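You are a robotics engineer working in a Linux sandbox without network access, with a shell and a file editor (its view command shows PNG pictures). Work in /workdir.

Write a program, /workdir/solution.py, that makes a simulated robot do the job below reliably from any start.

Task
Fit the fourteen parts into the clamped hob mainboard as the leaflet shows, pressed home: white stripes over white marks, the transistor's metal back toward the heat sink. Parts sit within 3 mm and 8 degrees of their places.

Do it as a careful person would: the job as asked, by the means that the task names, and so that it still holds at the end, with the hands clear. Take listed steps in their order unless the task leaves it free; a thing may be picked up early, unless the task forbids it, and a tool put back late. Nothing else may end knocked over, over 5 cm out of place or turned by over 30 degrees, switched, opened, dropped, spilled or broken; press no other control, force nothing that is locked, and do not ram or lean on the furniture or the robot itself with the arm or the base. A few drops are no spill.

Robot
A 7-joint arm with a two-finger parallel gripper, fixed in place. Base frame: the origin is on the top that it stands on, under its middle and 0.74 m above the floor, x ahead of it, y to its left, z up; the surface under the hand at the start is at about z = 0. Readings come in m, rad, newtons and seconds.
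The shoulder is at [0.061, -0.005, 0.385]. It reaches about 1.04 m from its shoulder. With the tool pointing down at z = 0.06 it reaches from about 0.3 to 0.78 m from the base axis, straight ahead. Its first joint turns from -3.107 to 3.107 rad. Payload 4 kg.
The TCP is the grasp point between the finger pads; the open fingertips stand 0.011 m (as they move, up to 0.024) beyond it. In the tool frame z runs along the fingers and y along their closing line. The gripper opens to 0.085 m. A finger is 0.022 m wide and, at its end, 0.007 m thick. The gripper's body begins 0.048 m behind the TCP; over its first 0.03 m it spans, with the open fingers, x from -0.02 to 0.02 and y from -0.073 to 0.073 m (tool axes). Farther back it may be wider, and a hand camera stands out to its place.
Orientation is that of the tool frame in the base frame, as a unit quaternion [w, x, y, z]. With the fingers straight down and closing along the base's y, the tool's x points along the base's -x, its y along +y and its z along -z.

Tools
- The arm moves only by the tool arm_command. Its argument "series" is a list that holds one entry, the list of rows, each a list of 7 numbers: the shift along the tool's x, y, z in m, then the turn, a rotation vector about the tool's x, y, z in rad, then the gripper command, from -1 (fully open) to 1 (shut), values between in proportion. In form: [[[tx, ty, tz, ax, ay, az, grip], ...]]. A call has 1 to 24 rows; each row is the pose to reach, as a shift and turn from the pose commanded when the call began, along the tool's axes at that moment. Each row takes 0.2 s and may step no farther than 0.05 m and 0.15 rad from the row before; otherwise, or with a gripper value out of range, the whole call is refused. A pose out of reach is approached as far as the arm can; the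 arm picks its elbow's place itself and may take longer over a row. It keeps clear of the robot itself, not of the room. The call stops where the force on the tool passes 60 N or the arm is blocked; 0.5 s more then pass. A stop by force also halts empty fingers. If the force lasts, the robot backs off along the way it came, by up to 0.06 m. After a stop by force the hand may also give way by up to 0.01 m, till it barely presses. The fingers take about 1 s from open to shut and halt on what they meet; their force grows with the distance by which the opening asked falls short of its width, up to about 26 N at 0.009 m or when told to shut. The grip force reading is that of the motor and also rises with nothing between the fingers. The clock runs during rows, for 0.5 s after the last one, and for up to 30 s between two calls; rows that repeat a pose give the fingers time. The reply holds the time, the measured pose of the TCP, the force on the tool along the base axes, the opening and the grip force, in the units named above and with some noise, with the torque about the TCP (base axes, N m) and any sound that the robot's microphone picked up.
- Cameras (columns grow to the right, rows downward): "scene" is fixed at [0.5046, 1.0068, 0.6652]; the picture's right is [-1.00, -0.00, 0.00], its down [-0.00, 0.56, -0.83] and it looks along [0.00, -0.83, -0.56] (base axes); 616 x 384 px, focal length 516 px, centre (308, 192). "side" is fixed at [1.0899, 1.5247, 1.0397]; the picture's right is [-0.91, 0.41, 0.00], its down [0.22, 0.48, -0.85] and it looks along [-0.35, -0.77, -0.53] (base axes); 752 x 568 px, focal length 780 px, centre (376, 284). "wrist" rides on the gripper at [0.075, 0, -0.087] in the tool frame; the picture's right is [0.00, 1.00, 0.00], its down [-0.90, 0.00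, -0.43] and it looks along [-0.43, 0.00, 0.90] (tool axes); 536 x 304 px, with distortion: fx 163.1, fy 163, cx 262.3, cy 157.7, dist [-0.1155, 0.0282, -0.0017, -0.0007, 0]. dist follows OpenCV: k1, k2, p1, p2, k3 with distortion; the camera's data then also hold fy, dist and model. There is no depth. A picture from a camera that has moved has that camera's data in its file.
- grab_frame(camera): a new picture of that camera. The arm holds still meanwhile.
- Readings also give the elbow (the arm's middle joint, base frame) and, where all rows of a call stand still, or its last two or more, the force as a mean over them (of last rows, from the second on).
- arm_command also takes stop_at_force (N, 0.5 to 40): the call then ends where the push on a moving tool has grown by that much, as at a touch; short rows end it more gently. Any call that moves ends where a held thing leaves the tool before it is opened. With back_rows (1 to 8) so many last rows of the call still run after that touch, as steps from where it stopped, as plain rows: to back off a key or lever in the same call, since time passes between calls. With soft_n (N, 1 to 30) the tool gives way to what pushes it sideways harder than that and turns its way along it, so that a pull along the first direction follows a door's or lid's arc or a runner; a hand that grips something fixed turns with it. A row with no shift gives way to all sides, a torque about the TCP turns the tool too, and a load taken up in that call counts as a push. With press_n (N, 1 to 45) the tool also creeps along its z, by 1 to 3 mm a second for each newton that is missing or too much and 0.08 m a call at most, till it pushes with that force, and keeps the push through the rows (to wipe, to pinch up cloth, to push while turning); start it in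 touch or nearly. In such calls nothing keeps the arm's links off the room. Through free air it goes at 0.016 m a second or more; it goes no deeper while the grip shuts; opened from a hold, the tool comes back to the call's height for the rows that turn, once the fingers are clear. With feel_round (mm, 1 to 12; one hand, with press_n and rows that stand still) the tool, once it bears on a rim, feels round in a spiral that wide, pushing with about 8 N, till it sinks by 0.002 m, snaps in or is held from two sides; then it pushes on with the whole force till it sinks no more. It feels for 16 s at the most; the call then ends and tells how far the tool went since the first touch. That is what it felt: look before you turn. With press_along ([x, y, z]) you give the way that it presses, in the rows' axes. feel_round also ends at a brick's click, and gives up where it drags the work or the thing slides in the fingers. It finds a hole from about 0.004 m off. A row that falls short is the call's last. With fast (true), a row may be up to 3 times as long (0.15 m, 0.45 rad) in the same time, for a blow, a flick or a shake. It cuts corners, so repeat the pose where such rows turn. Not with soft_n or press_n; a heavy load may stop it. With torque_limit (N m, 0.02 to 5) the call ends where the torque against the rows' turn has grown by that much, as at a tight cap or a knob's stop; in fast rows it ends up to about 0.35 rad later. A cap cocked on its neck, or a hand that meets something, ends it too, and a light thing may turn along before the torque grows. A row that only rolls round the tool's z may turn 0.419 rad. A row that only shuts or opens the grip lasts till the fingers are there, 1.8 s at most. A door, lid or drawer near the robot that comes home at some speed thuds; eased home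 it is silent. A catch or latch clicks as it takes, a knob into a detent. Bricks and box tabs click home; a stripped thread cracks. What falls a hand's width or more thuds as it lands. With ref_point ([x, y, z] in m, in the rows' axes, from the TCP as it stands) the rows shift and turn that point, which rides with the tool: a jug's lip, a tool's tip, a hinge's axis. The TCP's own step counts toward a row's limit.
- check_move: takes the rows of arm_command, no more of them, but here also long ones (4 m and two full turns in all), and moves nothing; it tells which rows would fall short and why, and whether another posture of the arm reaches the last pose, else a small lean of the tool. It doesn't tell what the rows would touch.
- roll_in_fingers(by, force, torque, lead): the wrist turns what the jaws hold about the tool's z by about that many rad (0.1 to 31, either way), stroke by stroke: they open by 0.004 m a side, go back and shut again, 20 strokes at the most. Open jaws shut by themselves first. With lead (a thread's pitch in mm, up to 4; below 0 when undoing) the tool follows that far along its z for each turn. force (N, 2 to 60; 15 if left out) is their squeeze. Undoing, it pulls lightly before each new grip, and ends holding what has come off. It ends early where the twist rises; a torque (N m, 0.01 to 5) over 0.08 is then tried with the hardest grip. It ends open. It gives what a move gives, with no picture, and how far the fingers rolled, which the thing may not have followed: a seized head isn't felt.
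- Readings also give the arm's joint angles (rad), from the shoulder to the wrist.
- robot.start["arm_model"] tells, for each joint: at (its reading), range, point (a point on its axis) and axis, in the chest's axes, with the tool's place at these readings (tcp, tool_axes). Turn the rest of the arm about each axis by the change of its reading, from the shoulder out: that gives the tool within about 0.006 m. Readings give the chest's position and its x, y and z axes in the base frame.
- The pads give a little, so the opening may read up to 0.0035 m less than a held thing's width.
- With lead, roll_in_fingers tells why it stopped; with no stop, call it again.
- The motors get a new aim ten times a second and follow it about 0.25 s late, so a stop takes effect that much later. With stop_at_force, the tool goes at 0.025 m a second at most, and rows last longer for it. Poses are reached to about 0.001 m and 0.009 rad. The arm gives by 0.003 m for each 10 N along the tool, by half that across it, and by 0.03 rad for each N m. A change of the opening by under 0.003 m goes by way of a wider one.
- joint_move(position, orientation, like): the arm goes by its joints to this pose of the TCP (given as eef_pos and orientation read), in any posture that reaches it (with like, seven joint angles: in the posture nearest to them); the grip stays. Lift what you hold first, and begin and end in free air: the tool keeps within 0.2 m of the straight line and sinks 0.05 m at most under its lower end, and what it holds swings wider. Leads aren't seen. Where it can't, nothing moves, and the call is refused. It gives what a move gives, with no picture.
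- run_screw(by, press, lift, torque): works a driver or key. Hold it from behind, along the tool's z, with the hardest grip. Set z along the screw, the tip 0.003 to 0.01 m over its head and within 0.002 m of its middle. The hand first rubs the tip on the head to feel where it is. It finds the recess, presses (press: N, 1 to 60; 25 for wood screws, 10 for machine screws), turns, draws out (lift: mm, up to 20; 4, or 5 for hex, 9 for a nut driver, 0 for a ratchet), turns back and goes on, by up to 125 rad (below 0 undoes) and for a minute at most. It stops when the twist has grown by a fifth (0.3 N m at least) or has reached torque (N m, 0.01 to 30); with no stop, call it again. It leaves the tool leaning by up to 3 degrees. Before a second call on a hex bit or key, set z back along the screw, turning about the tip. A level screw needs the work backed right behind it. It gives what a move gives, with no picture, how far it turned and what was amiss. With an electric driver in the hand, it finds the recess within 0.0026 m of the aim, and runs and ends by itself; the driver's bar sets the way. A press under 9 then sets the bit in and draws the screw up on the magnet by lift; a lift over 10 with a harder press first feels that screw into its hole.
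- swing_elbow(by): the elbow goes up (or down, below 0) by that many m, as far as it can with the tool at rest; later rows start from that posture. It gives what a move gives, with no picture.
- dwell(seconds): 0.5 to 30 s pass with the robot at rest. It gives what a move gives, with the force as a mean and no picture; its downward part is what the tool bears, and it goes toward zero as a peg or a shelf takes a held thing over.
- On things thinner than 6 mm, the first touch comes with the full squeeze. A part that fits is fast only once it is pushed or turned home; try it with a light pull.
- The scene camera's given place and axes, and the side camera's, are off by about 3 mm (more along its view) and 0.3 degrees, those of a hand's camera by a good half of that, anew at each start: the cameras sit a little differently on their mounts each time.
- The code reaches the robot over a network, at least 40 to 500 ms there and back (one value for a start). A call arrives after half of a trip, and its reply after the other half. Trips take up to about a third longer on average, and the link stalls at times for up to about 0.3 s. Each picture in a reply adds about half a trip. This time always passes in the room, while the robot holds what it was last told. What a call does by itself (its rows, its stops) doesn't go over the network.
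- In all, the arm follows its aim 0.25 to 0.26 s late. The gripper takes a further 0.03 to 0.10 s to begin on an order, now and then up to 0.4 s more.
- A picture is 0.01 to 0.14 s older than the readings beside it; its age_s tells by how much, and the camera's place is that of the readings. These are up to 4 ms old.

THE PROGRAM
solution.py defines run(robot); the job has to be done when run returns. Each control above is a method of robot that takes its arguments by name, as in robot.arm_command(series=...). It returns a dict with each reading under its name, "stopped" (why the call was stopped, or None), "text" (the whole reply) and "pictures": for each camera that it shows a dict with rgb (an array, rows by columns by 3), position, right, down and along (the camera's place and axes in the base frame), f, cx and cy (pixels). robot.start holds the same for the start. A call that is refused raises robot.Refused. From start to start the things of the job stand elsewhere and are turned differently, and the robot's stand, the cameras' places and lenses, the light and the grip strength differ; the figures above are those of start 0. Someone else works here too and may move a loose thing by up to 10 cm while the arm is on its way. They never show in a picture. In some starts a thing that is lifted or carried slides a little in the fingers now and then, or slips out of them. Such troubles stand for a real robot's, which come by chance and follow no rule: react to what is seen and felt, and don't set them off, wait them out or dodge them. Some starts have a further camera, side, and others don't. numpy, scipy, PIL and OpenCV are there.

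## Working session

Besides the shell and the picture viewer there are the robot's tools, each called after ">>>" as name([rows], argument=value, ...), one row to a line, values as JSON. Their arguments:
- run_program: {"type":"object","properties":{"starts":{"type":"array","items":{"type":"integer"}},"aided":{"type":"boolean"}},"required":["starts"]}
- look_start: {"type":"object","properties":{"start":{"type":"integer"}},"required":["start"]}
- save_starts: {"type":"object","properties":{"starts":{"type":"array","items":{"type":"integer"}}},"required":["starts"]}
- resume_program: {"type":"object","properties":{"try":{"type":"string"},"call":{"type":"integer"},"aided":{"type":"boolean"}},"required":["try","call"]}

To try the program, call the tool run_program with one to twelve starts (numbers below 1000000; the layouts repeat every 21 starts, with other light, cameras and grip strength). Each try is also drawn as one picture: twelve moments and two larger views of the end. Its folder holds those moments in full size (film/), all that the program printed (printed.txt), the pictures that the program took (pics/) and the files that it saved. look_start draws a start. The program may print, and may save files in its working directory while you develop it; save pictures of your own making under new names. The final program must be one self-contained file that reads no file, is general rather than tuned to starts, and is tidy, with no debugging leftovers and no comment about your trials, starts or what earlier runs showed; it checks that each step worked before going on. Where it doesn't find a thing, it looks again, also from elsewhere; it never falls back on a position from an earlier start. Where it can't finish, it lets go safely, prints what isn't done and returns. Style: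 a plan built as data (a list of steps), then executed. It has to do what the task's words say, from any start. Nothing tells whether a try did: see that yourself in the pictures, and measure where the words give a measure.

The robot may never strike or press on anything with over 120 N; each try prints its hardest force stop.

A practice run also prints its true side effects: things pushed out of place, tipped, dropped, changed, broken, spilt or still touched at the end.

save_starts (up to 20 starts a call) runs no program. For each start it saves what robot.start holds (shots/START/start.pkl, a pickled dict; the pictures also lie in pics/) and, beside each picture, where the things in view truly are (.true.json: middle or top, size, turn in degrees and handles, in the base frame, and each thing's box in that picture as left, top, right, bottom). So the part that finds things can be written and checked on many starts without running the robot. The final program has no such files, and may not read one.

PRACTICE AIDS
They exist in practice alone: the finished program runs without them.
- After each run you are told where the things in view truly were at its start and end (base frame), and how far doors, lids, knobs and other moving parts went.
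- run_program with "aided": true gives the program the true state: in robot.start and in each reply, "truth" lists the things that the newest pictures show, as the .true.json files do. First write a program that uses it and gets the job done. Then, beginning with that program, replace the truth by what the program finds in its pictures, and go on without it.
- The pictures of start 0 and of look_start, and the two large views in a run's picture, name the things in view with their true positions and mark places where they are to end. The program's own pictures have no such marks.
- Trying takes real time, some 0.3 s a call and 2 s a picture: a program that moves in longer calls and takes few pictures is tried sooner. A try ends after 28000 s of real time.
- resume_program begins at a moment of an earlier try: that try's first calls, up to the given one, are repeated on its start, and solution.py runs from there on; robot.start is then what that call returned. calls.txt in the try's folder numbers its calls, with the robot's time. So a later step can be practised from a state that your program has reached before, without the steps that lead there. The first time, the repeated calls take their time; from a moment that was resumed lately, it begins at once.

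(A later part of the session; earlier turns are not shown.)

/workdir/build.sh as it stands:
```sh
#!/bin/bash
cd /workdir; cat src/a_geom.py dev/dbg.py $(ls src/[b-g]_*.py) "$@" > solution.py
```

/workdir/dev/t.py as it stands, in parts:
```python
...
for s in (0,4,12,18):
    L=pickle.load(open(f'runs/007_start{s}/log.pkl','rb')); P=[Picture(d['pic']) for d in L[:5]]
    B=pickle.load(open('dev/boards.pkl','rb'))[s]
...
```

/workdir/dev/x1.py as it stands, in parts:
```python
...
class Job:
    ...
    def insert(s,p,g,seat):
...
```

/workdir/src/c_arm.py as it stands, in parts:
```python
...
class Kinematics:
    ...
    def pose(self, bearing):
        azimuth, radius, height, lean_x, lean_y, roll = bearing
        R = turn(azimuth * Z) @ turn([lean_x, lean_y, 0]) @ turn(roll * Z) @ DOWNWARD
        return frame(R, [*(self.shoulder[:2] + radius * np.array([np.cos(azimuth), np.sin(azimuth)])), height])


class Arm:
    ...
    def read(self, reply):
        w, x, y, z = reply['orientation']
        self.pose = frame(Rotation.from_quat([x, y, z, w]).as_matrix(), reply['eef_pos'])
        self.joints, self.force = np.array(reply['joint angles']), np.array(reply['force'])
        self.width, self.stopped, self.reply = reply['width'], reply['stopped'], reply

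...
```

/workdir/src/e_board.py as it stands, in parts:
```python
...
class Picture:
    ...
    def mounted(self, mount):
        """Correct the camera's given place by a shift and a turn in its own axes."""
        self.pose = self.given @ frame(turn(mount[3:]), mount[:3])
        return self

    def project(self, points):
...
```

>>> run_program(starts=[1,2,3,7,10,11], aided=true)

```text
start 1: the program ran to its end; ended at 341 s after 142 calls; force stops 0; side effects: none; picture: runs/008_start1/film.png
truly, at the start (base frame, m): heat sink middle [0.689, -0.277, 0.019], turned -113.0 degrees; power transistor middle [0.597, -0.327, 0.022], turned 180.0 degrees; rectifier module middle [0.045, -0.224, 0.021], turned 179.0 degrees; ring choke middle [0.423, -0.259, 0.016], turned 90.0 degrees; black film capacitor middle [0.015, -0.319, 0.009], turned -71.0 degrees; control card middle [0.025, -0.273, 0.025], turned 179.0 degrees; grey film capacitor middle [0.558, -0.474, 0.01], turned 89.0 degrees; small transformer middle [0.328, -0.452, 0.014], turned 31.0 degrees; ceramic fuse middle [0.302, -0.344, 0.023], turned -111.0 degrees; yellow film capacitor middle [0.557, -0.198, 0.007], turned -16.0 degrees; white relay middle [0.075, -0.399, 0.008], turned -172.0 degrees; blue can capacitor middle [0.118, -0.386, 0.007], turned 24.0 degrees; purple can capacitor middle [0.359, -0.121, 0.006], turned -161.0 degrees; buzzer middle [0.14, -0.321, 0.01], turned 143.0 degrees; pink parts block middle [0.535, -0.327, 0.007], turned 180.0 degrees
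truly, at the end (base frame, m): heat sink middle [0.689, -0.277, 0.019], turned -113.0 degrees; power transistor middle [0.597, -0.327, 0.022], turned 180.0 degrees; rectifier module middle [0.045, -0.224, 0.021], turned 179.0 degrees; ring choke middle [0.423, -0.259, 0.016], turned 90.0 degrees; black film capacitor middle [0.015, -0.319, 0.009], turned -71.0 degrees; control card middle [0.025, -0.273, 0.025], turned 179.0 degrees; grey film capacitor middle [0.558, -0.474, 0.01], turned 89.0 degrees; small transformer middle [0.328, -0.452, 0.014], turned 31.0 degrees; ceramic fuse middle [0.302, -0.344, 0.023], turned -111.0 degrees; yellow film capacitor middle [0.557, -0.198, 0.007], turned -16.0 degrees; white relay middle [0.075, -0.399, 0.008], turned -172.0 degrees; blue can capacitor middle [0.118, -0.386, 0.007], turned 24.0 degrees; purple can capacitor middle [0.359, -0.121, 0.006], turned -161.0 degrees; buzzer middle [0.14, -0.321, 0.01], turned 143.0 degrees; pink parts block middle [0.535, -0.327, 0.007], turned 180.0 degrees; leaflet middle [0.28, -0.588, 0.133], turned 180.0 degrees
CAL [ 0.2795 -0.3327  0.0211] [ 1.7424  0.3657  1.2631 -0.5599 -0.4263  2.4222] 0.6171875

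start 2: the program ran to its end; ended at 411 s after 141 calls; force stops 0; side effects: none; picture: runs/008_start2/film.png
truly, at the start (base frame, m): heat sink middle [0.495, -0.086, 0.019], turned 102.0 degrees; power transistor middle [0.447, -0.277, 0.022], turned 180.0 degrees; rectifier module middle [-0.133, -0.235, 0.021], turned -164.0 degrees; ring choke middle [0.498, -0.417, 0.008], turned 132.0 degrees; black film capacitor middle [0.016, -0.418, 0.009], turned -46.0 degrees; control card middle [-0.139, -0.288, 0.025], turned -164.0 degrees; grey film capacitor middle [0.251, -0.156, 0.01], turned 10.0 degrees; small transformer middle [0.213, -0.398, 0.014], turned 175.0 degrees; ceramic fuse middle [0.097, -0.377, 0.003], turned 19.0 degrees; yellow film capacitor middle [0.541, -0.26, 0.007], turned 91.0 degrees; white relay middle [-0.041, -0.21, 0.02], turned -170.0 degrees; blue can capacitor middle [0.147, -0.11, 0.007], turned -176.0 degrees; purple can capacitor middle [0.332, -0.427, 0.006], turned -170.0 degrees; buzzer middle [-0.083, -0.384, 0.01], turned 137.0 degrees; pink parts block middle [0.385, -0.277, 0.007], turned 180.0 degrees
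truly, at the end (base frame, m): heat sink middle [0.495, -0.086, 0.019], turned 102.0 degrees; power transistor middle [0.447, -0.277, 0.022], turned 180.0 degrees; rectifier module middle [-0.133, -0.235, 0.021], turned -164.0 degrees; ring choke middle [0.498, -0.417, 0.008], turned 132.0 degrees; black film capacitor middle [0.016, -0.418, 0.009], turned -46.0 degrees; control card middle [-0.139, -0.288, 0.025], turned -164.0 degrees; grey film capacitor middle [0.251, -0.156, 0.01], turned 10.0 degrees; small transformer middle [0.213, -0.398, 0.014], turned 175.0 degrees; ceramic fuse middle [0.097, -0.377, 0.003], turned 19.0 degrees; yellow film capacitor middle [0.541, -0.26, 0.007], turned 91.0 degrees; white relay middle [-0.041, -0.21, 0.02], turned -170.0 degrees; blue can capacitor middle [0.147, -0.11, 0.007], turned -176.0 degrees; purple can capacitor middle [0.332, -0.427, 0.006], turned -170.0 degrees; buzzer middle [-0.083, -0.384, 0.01], turned 137.0 degrees; pink parts block middle [0.385, -0.277, 0.007], turned 180.0 degrees; pink parts block middle [-0.138, -0.236, 0.012], turned -164.0 degrees
CAL [ 0.1305 -0.282   0.0203] [ 2.2306 -0.2203  0.4949 -0.309   3.5457 -2.7719] 0.6875

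start 3: the program ran to its end; ended at 403 s after 152 calls; force stops 0; side effects: none; picture: runs/008_start3/film.png
truly, at the start (base frame, m): heat sink middle [0.476, 0.311, 0.019], turned 158.0 degrees; power transistor middle [0.759, 0.297, 0.022], turned -135.0 degrees; rectifier module middle [0.3, -0.027, 0.021], turned -120.0 degrees; ring choke middle [0.443, 0.193, 0.008], turned 85.0 degrees; black film capacitor middle [0.408, -0.339, 0.009], turned 121.0 degrees; control card middle [0.333, -0.069, 0.025], turned -120.0 degrees; grey film capacitor middle [0.736, 0.136, 0.01], turned 27.0 degrees; small transformer middle [0.559, 0.267, 0.014], turned 22.0 degrees; ceramic fuse middle [0.56, 0.057, 0.023], turned -57.0 degrees; yellow film capacitor middle [0.636, 0.37, 0.007], turned 91.0 degrees; white relay middle [0.356, -0.236, 0.008], turned -111.0 degrees; blue can capacitor middle [0.492, -0.124, 0.007], turned -49.0 degrees; purple can capacitor middle [0.514, 0.227, 0.006], turned -56.0 degrees; buzzer middle [0.469, -0.064, 0.008], turned 38.0 degrees; pink parts block middle [0.716, 0.253, 0.007], turned -135.0 degrees
truly, at the end (base frame, m): heat sink middle [0.476, 0.311, 0.019], turned 158.0 degrees; power transistor middle [0.759, 0.297, 0.022], turned -135.0 degrees; rectifier module middle [0.3, -0.027, 0.021], turned -120.0 degrees; ring choke middle [0.443, 0.193, 0.008], turned 85.0 degrees; black film capacitor middle [0.408, -0.339, 0.009], turned 121.0 degrees; control card middle [0.333, -0.069, 0.025], turned -120.0 degrees; grey film capacitor middle [0.736, 0.136, 0.01], turned 27.0 degrees; small transformer middle [0.559, 0.267, 0.014], turned 22.0 degrees; ceramic fuse middle [0.56, 0.057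, 0.023], turned -57.0 degrees; yellow film capacitor middle [0.636, 0.37, 0.007], turned 91.0 degrees; white relay middle [0.356, -0.236, 0.008], turned -111.0 degrees; blue can capacitor middle [0.492, -0.124, 0.007], turned -49.0 degrees; purple can capacitor middle [0.514, 0.227, 0.006], turned -56.0 degrees; buzzer middle [0.469, -0.064, 0.008], turned 38.0 degrees; ring gear middle [0.207, -0.355, 0.008], turned -45.0 degrees; planet carrier middle [0.111, -0.457, 0.016], turned -127.0 degrees
CAL [0.5384 0.0697 0.0206] [ 0.6707 -0.2896 -2.3113 -5.0063  2.1194  2.047 ] 0.734375

start 7: the program ran to its end; ended at 478 s after 182 calls; force stops 0; side effects: none; picture: runs/008_start7/film.png
truly, at the start (base frame, m): heat sink middle [0.46, -0.337, 0.014], turned -175.0 degrees; power transistor middle [0.497, -0.227, 0.022], turned 180.0 degrees; rectifier module middle [-0.049, -0.208, 0.021], turned 178.0 degrees; ring choke middle [0.51, -0.448, 0.008], turned -163.0 degrees; black film capacitor middle [-0.23, -0.315, 0.009], turned 84.0 degrees; control card middle [-0.071, -0.257, 0.025], turned 178.0 degrees; grey film capacitor middle [0.25, -0.132, 0.01], turned 98.0 degrees; small transformer middle [0.328, -0.266, 0.015], turned 80.0 degrees; ceramic fuse middle [-0.157, -0.32, 0.003], turned -128.0 degrees; yellow film capacitor middle [0.297, -0.043, 0.007], turned 121.0 degrees; white relay middle [0.093, -0.369, 0.008], turned 126.0 degrees; blue can capacitor middle [-0.088, -0.466, 0.007], turned 115.0 degrees; purple can capacitor middle [0.31, -0.346, 0.006], turned -16.0 degrees; buzzer middle [-0.026, -0.317, 0.01], turned -37.0 degrees; leaflet middle [0.191, -0.497, 0.133], turned -180.0 degrees
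truly, at the end (base frame, m): heat sink middle [0.46, -0.337, 0.014], turned -175.0 degrees; power transistor middle [0.497, -0.227, 0.022], turned 180.0 degrees; rectifier module middle [-0.049, -0.208, 0.021], turned 178.0 degrees; ring choke middle [0.51, -0.448, 0.008], turned -163.0 degrees; black film capacitor middle [-0.23, -0.315, 0.009], turned 84.0 degrees; control card middle [-0.071, -0.257, 0.025], turned 178.0 degrees; grey film capacitor middle [0.25, -0.132, 0.01], turned 98.0 degrees; small transformer middle [0.328, -0.266, 0.015], turned 80.0 degrees; yellow film capacitor middle [0.297, -0.043, 0.007], turned 121.0 degrees; white relay middle [0.093, -0.369, 0.008], turned 126.0 degrees; blue can capacitor middle [-0.088, -0.466, 0.007], turned 115.0 degrees; purple can capacitor middle [0.31, -0.346, 0.006], turned -16.0 degrees; buzzer middle [-0.026, -0.317, 0.01], turned -37.0 degrees; pink parts block middle [0.435, -0.227, 0.007], turned 180.0 degrees; leaflet middle [0.191, -0.497, 0.133], turned -180.0 degrees
CAL [ 0.1808 -0.232   0.0211] [ 1.0187  0.7653 -1.8031 -1.0812 -0.3658  1.8488] 0.75

start 10: the program ran to its end; ended at 372 s after 145 calls; force stops 0; side effects: none; picture: runs/008_start10/film.png
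truly, at the start (base frame, m): heat sink middle [0.648, 0.248, 0.023], turned -5.0 degrees; power transistor middle [0.794, 0.301, 0.022], turned -119.0 degrees; rectifier module middle [0.289, -0.072, 0.021], turned -144.0 degrees; ring choke middle [0.438, 0.268, 0.008], turned -66.0 degrees; black film capacitor middle [0.532, -0.071, 0.014], turned 62.0 degrees; control card middle [0.303, -0.124, 0.025], turned -144.0 degrees; grey film capacitor middle [0.648, 0.024, 0.014], turned 127.0 degrees; small transformer middle [0.434, 0.153, 0.014], turned 33.0 degrees; ceramic fuse middle [0.369, -0.276, 0.003], turned -137.0 degrees; yellow film capacitor middle [0.628, -0.005, 0.007], turned -138.0 degrees; white relay middle [0.6, -0.234, 0.008], turned 116.0 degrees; blue can capacitor middle [0.457, -0.121, 0.007], turned 176.0 degrees; purple can capacitor middle [0.576, 0.395, 0.006], turned 88.0 degrees; buzzer middle [0.468, -0.149, 0.01], turned 128.0 degrees; leaflet middle [0.776, -0.063, 0.133], turned -134.0 degrees; pink parts block middle [0.285, -0.075, 0.012], turned -144.0 degrees
truly, at the end (base frame, m): heat sink middle [0.648, 0.248, 0.023], turned -5.0 degrees; power transistor middle [0.794, 0.301, 0.022], turned -119.0 degrees; rectifier module middle [0.289, -0.072, 0.021], turned -144.0 degrees; ring choke middle [0.438, 0.268, 0.008], turned -66.0 degrees; black film capacitor middle [0.532, -0.071, 0.014], turned 62.0 degrees; control card middle [0.303, -0.124, 0.025], turned -144.0 degrees; grey film capacitor middle [0.648, 0.024, 0.014], turned 127.0 degrees; small transformer middle [0.434, 0.153, 0.014], turned 33.0 degrees; ceramic fuse middle [0.369, -0.276, 0.003], turned -137.0 degrees; yellow film capacitor middle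 [0.628, -0.005, 0.007], turned -138.0 degrees; white relay middle [0.6, -0.234, 0.008], turned 116.0 degrees; blue can capacitor middle [0.457, -0.121, 0.007], turned 176.0 degrees; purple can capacitor middle [0.576, 0.395, 0.006], turned 88.0 degrees; buzzer middle [0.468, -0.149, 0.01], turned 128.0 degrees; pink parts block middle [0.764, 0.247, 0.007], turned -119.0 degrees; leaflet middle [0.776, -0.063, 0.133], turned -134.0 degrees
CAL [0.5395 0.0688 0.0205] [ 1.2453  1.7588 -0.1761 -4.7716  1.4746  2.9943] 0.6875

start 11: the program ran to its end; ended at 357 s after 166 calls; force stops 0; side effects: gb sun tipped; gb sun was pushed out of place; picture: runs/008_start11/film.png
truly, at the start (base frame, m): heat sink middle [0.208, 0.551, 0.014], turned -88.0 degrees; power transistor middle [0.306, 0.657, 0.022], turned -88.0 degrees; rectifier module middle [0.217, 0.091, 0.021], turned -98.0 degrees; ring choke middle [0.485, 0.646, 0.008], turned 49.0 degrees; black film capacitor middle [0.448, 0.309, 0.009], turned -85.0 degrees; control card middle [0.264, 0.064, 0.025], turned -98.0 degrees; grey film capacitor middle [0.459, 0.345, 0.015], turned -175.0 degrees; small transformer middle [0.185, 0.656, 0.014], turned 15.0 degrees; ceramic fuse middle [0.318, 0.325, 0.023], turned -159.0 degrees; yellow film capacitor middle [0.175, 0.469, 0.007], turned 128.0 degrees; white relay middle [0.338, 0.118, 0.008], turned 170.0 degrees; blue can capacitor middle [0.402, 0.179, 0.007], turned -160.0 degrees; purple can capacitor middle [0.203, 0.309, 0.006], turned -2.0 degrees; buzzer middle [0.291, -0.097, 0.01], turned -160.0 degrees; leaflet middle [0.597, 0.356, 0.133], turned -91.0 degrees; pink parts block middle [0.217, 0.086, 0.012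], turned -98.0 degrees
truly, at the end (base frame, m): heat sink middle [0.208, 0.551, 0.014], turned -88.0 degrees; power transistor middle [0.306, 0.657, 0.022], turned -88.0 degrees; rectifier module middle [0.217, 0.091, 0.021], turned -98.0 degrees; ring choke middle [0.485, 0.646, 0.008], turned 49.0 degrees; black film capacitor middle [0.448, 0.309, 0.009], turned -85.0 degrees; control card middle [0.264, 0.064, 0.025], turned -98.0 degrees; grey film capacitor middle [0.459, 0.345, 0.015], turned -175.0 degrees; small transformer middle [0.185, 0.656, 0.014], turned 15.0 degrees; ceramic fuse middle [0.318, 0.325, 0.023], turned -159.0 degrees; yellow film capacitor middle [0.175, 0.469, 0.007], turned 128.0 degrees; white relay middle [0.338, 0.118, 0.008], turned 170.0 degrees; blue can capacitor middle [0.402, 0.179, 0.007], turned -160.0 degrees; purple can capacitor middle [0.203, 0.309, 0.006], turned -2.0 degrees; buzzer middle [0.3, -0.154, 0.008], turned -127.0 degrees; pink parts block middle [0.309, 0.595, 0.007], turned -88.0 degrees; leaflet middle [0.597, 0.356, 0.133], turned -91.0 degrees
CAL [0.3316 0.3298 0.0208] [ 0.398  -0.1597  1.209  -1.5625  0.1387 -5.3276] 0.8046875
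```

```bash
cd /workdir; for s in 1 2 3 7 10 11; do echo == $s; grep -c "NO VIEW" runs/008_start$s/debug.txt; grep "NO " runs/008_start$s/debug.txt; grep travel runs/008_start$s/debug.txt | awk '{print $2, ($3=="None")}' | sort | uniq -c; done; head -60 runs/008_start11/debug.txt | cut -c1-220
```

```text
== 1
1
NO VIEW rectifier
     54 none 0
== 2
1
NO VIEW blue can
     54 none 0
== 3
0
     55 none 0
== 7
0
      2 elbow 1
      2 joints 0
     53 none 0
      2 none 1
== 10
1
NO VIEW relay
      1 elbow 1
      1 joints 0
     53 none 0
      1 none 1
== 11
2
NO VIEW rectifier
NO VIEW control card
     53 none 0
[0.004, 0.006, 0.131, 0.15, 0.207, 0.229, 0.247, 0.288, 0.293, 0.294, 0.295, 0.325, 0.342, 0.342, 0.349, 0.376, 0.386, 0.386, 0.386] [[-0.      1.      0.      0.331 ]
 [-1.     -0.      0.      0.3285]
 [ 0.      0.      1.      0.0205]
 [ 0.      0.      0.      1.    ]]
travel none 7 [ 0.48  0.33 -0.24  1.7   0.08  1.13  2.4 ] [ 0.76  0.42  0.    1.39 -0.    1.33  2.38] [ 0.6   0.44 -0.25  1.39  0.11  1.33  2.29]
   -> True [ 0.59  0.44 -0.26  1.4   0.11  1.32  2.29] [0.0022 0.    ] None
4.5 look b0 0.02 0.448 [0.3756 0.1    0.1516]
[0.013, 0.262, 0.341] [[-0.      1.      0.      0.331 ]
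 [-1.     -0.      0.      0.3278]
 [ 0.      0.      1.      0.0205]
 [ 0.      0.      0.      1.    ]]
travel none 14 [ 0.59  0.44 -0.26  1.4   0.11  1.32  2.29] [ 0.76  0.71  0.    1.73 -0.    0.7   2.38] [ 0.63  0.73 -0.19  1.73  0.2   0.71  2.22]
   -> True [ 0.64  0.72 -0.18  1.72  0.18  0.71  2.23] [0.0015 0.0028] None
8.2 look cal 0.06 0.191 [ 0.224   0.476  -0.1504]
travel none 8 [ 0.64  0.72 -0.18  1.72  0.18  0.71  2.23] [ 1.    0.82 -0.    1.85  0.75  0.39  1.45] [1.12 0.83 0.19 1.86 0.41 0.32 1.75]
   -> True [1.11 0.82 0.18 1.86 0.42 0.33 1.75] [0.0016 0.0029] None
10.7 look cal 0.05 0.112 [0.2807 0.     0.1044]
travel none 11 [1.11 0.82 0.18 1.86 0.42 0.33 1.75] [ 1.07  0.82  0.49  2.15  1.33 -0.36  1.78] [ 0.86  0.76  0.2   2.15  1.13 -0.17  2.04]
   -> True [ 0.83  0.76  0.17  2.15  1.09 -0.15  2.09] [0.0007 0.0025] None
13.8 look cal 0.04 0.11 [0.0442 0.6886 0.3996]
travel none 21 [ 0.83  0.76  0.17  2.15  1.09 -0.15  2.09] [0.88 0.85 0.   1.75 0.42 0.73 0.74] [1.07 0.86 0.3  1.76 0.09 0.68 1.04]
   -> True [1.06 0.86 0.28 1.76 0.1  0.69 1.02] [0.0014 0.003 ] None
18.9 look cal 0.05 0.12 [ 0.259  -0.8663  0.0225]
CAL [0.3316 0.3298 0.0208] [ 0.398  -0.1597  1.209  -1.5625  0.1387 -5.3276] 0.8046875
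travel none 13 [1.06 0.86 0.28 1.76 0.1  0.69 1.02] [ 1.23  0.61  0.    1.91 -0.    0.62  0.73] [ 1.3   0.61  0.1   1.92 -0.1   0.62  0.83]
   -> True [ 1.3   0.61  0.09  1.91 -0.09  0.62  0.82] [0.0033 0.006 ] None
25.9 look survey 0.06 0.2 [ 0.0198 -0.8416 -0.1259]
travel none 12 [ 1.3   0.62  0.09  1.91 -0.09  0.62  0.82] [ 1.36  1.11  0.    0.79 -0.    1.25  0.6 ] [ 1.4   1.1   0.12  0.8  -0.11  1.25  0.65]
   -> True [ 1.4   1.1   0.13  0.81 -0.12  1.24  0.67] [0.0043 0.0072] None
30.0 look survey 0.06 0.2 [-0.1313 -0.7396  0.1672]
travel none 15 [ 1.4   1.1   0.13  0.81 -0.12  1.24  0.67] [ 0.92  1.17 -0.    0.77 -0.19  1.    0.73] [ 0.95  1.17  0.09  0.77 -0.28  1.01  0.78]
   -> True [ 0.95  1.16  0.08  0.79 -0.27  1.    0.77] [0.0034 0.006 ] None
34.7 look survey 0.06 0.203 [-0.3508 -0.8622 -0.1946]
travel none 12 [ 0.95  1.16  0.08  0.79 -0.27  1.    0.77] [ 0.81  0.8  -0.    1.47 -0.    0.86  0.76] [ 0.91  0.8   0.16  1.48 -0.15  0.87  0.88]
   -> True [ 0.9   0.81  0.16  1.48 -0.15  0.87  0.88] [0.0021 0.0024] None
38.7 look survey 0.07 0.198 [-0.1555 -0.6002  0.0997]
travel none 12 [ 0.9   0.81  0.16  1.48 -0.15  0.87  0.88] [ 0.3   0.56  0.    2.03 -0.    0.55  1.27] [ 0.38  0.56  0.11  2.03 -0.12  0.55  1.39]
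   -> True [ 0.38  0.57  0.12  2.02 -0.13  0.55  1.4 ] [0.0038 0.0028] None
42.8 look survey 0.03 0.197 [-0.1244 -1.0756 -0.0073]
travel none 12 [ 0.38  0.57  0.12  2.02 -0.13  0.55  1.4 ] [-0.34  0.63  0.    1.86 -0.    0.64  1.91] [-0.29  0.63  0.08  1.87 -0.08  0.64  1.98]
   -> True [-0.28  0.62  0.09  1.88 -0.09  0.64  2.  ] [0.0046 0.002 ] None
46.8 look survey 0.09 0.202 [-0.2244 -0.7756  0.0927]
travel none 14 [-0.28  0.62  0.09  1.88 -0.09  0.64  2.  ] [-1.04  0.56  0.    2.34 -0.28  0.49  2.87] [-1.12  0.56 -0.1   2.33 -0.18  0.48  2.76]
   -> True [-1.15  0.57 -0.15  2.33 -0.12  0.47  2.7 ] [0.0014 0.0026] None
50.5 look survey 0.06 0.2 [-0.2628 -0.4014 -0.2853]
travel none 18 [-1.15  0.57 -0.15  2.33 -0.12  0.47  2.7 ] [ 0.74  0.43  0.    2.37 -0.    0.35  2.4 ] [ 0.54  0.44 -0.25  2.36  0.3   0.36  2.09]
   -> True [ 0.54  0.45 -0.25  2.35  0.31  0.37  2.08] [0.002 0.006] None
55.9 look survey 0.06 0.199 [0.1756 0.3487 0.1511]
travel none 10 [ 0.54  0.45 -0.25  2.36  0.31  0.37  2.08] [-0.07  0.85 -0.47  2.2   0.62  0.49  2.25] [ 0.05  0.83 -0.29  2.19  0.36  0.42  2.52]
   -> True [ 0.04  0.82 -0.31  2.19  0.38  0.43  2.49] [0.0027 0.0042] None
60.0 look rectifier 0.51 0.162 [0.2013 0.4124 0.1623]
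travel none 39 [ 0.04  0.82 -0.31  2.19  0.38  0.43  2.49] [ 0.19  0.98 -0.    2.33 -0.77  0.46  0.21] [ 0.38  0.99  0.26  2.34 -1.01  0.63  0.48]
   -> True [ 0.39  1.    0.27  2.33 -1.02  0.65  0.5 ] [0.0025 0.0056] None
70.5 look rectifier 0.1 0.099 [-1.1573  0.0739  0.3038]
NO VIEW rectifier
travel none 11 [ 0.39  1.    0.27  2.33 -1.02  0.65  0.5 ] [ 0.2   0.95 -0.    2.27 -0.23  0.52  0.03] [ 0.47  0.98  0.36  2.28 -0.68  0.65  0.53]
   -> True [ 0.49  0.99  0.38  2.27 -0.7   0.67  0.55] [0.0029 0.0077] None
74.7 look control card 0.2 0.078 [-1.1686 -0.6     0.5411]
travel none 12 [ 0.49  0.99  0.38  2.27 -0.7   0.67  0.55] [ 0.52  1.01  0.41  2.18 -0.39  0.64  0.59] [ 0.55  1.01  0.46  2.19 -0.44  0.66  0.65]
   -> True [ 0.55  1.    0.46  2.2  -0.44  0.65  0.66] [0.003  0.0047] None
```

View /workdir/runs/008_start11/film.png

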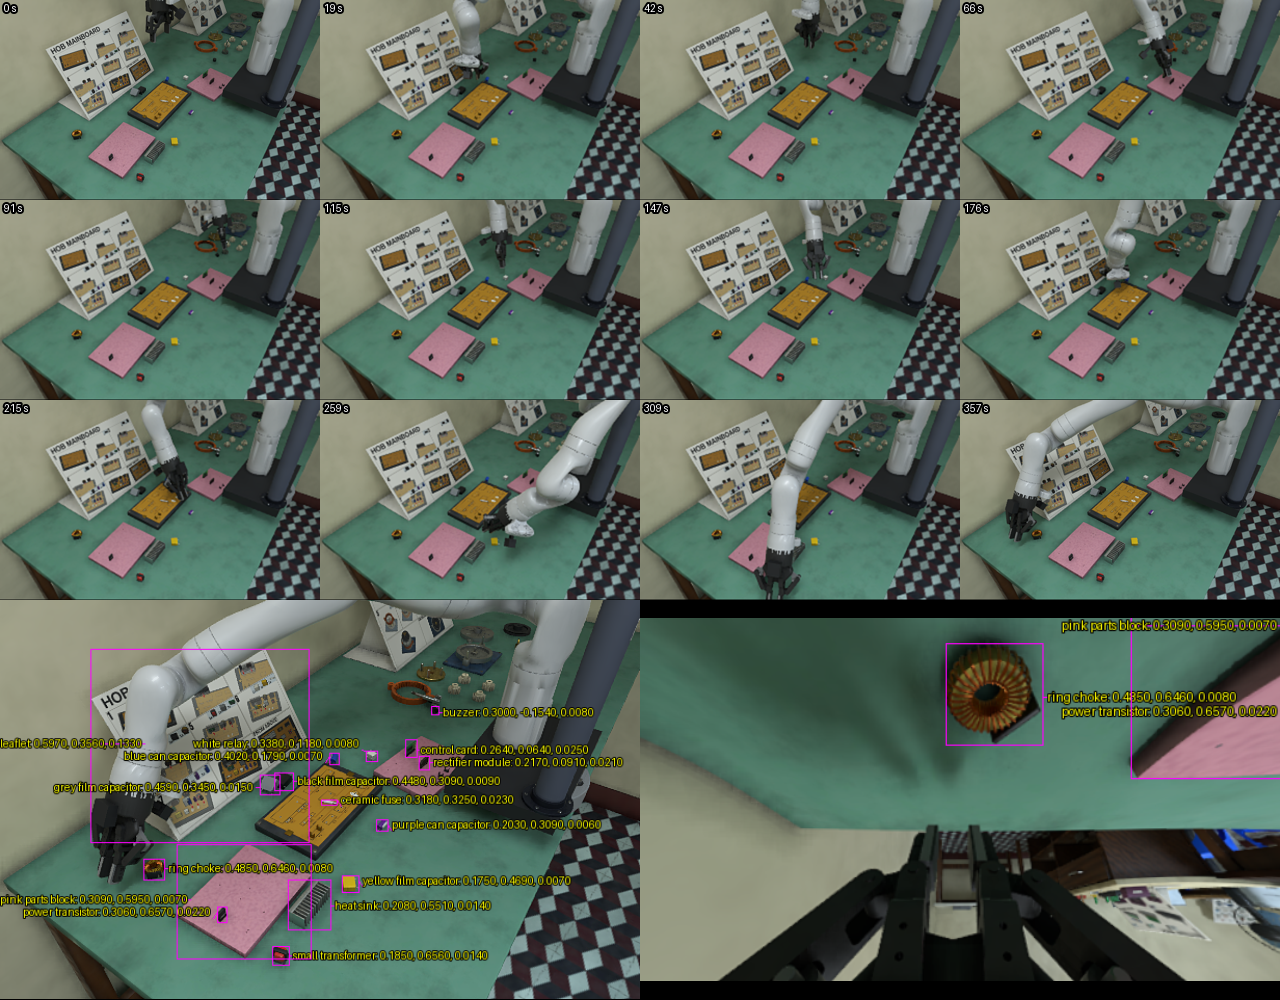

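```bash
cd /workdir; cat > dev/m2.py <<'E'
import sys,pickle
sys.path.insert(0,'/workdir')
exec(open('src/a_geom.py').read()); exec(open('src/b_parts.py').read()); exec(open('src/e_board.py').read())
run=sys.argv[1]; L=pickle.load(open(run+'/log.pkl','rb')); board,mount=pickle.load(open(run+'/cal.pkl','rb'))
tiles=[]
for e in L:
    if e['tag'] in('b0','cal','survey'): continue
    p=Picture(e['pic']).mounted(mount); c=p.project(e['target']); d=np.linalg.norm(p.pose[:3,3]-e['target'])
    r=int(163*0.035/d)+4
    im=cv2.getRectSubPix(e['pic']['rgb'],(2*r,2*r),tuple(map(float,c))); im=cv2.resize(im,(200,200),interpolation=cv2.INTER_CUBIC)
    cv2.putText(im,'%s %d'%(e['tag'][:9],d*1000),(2,12),0,0.45,(255,255,255)); tiles.append(im)
while len(tiles)%9: tiles.append(np.zeros_like(tiles[0]))
cv2.imwrite('v/a.png',np.vstack([np.hstack(tiles[i:i+9]) for i in range(0,len(tiles),9)])[...,::-1])
E
python dev/m2.py runs/008_start10
```

```text
(no output)
```

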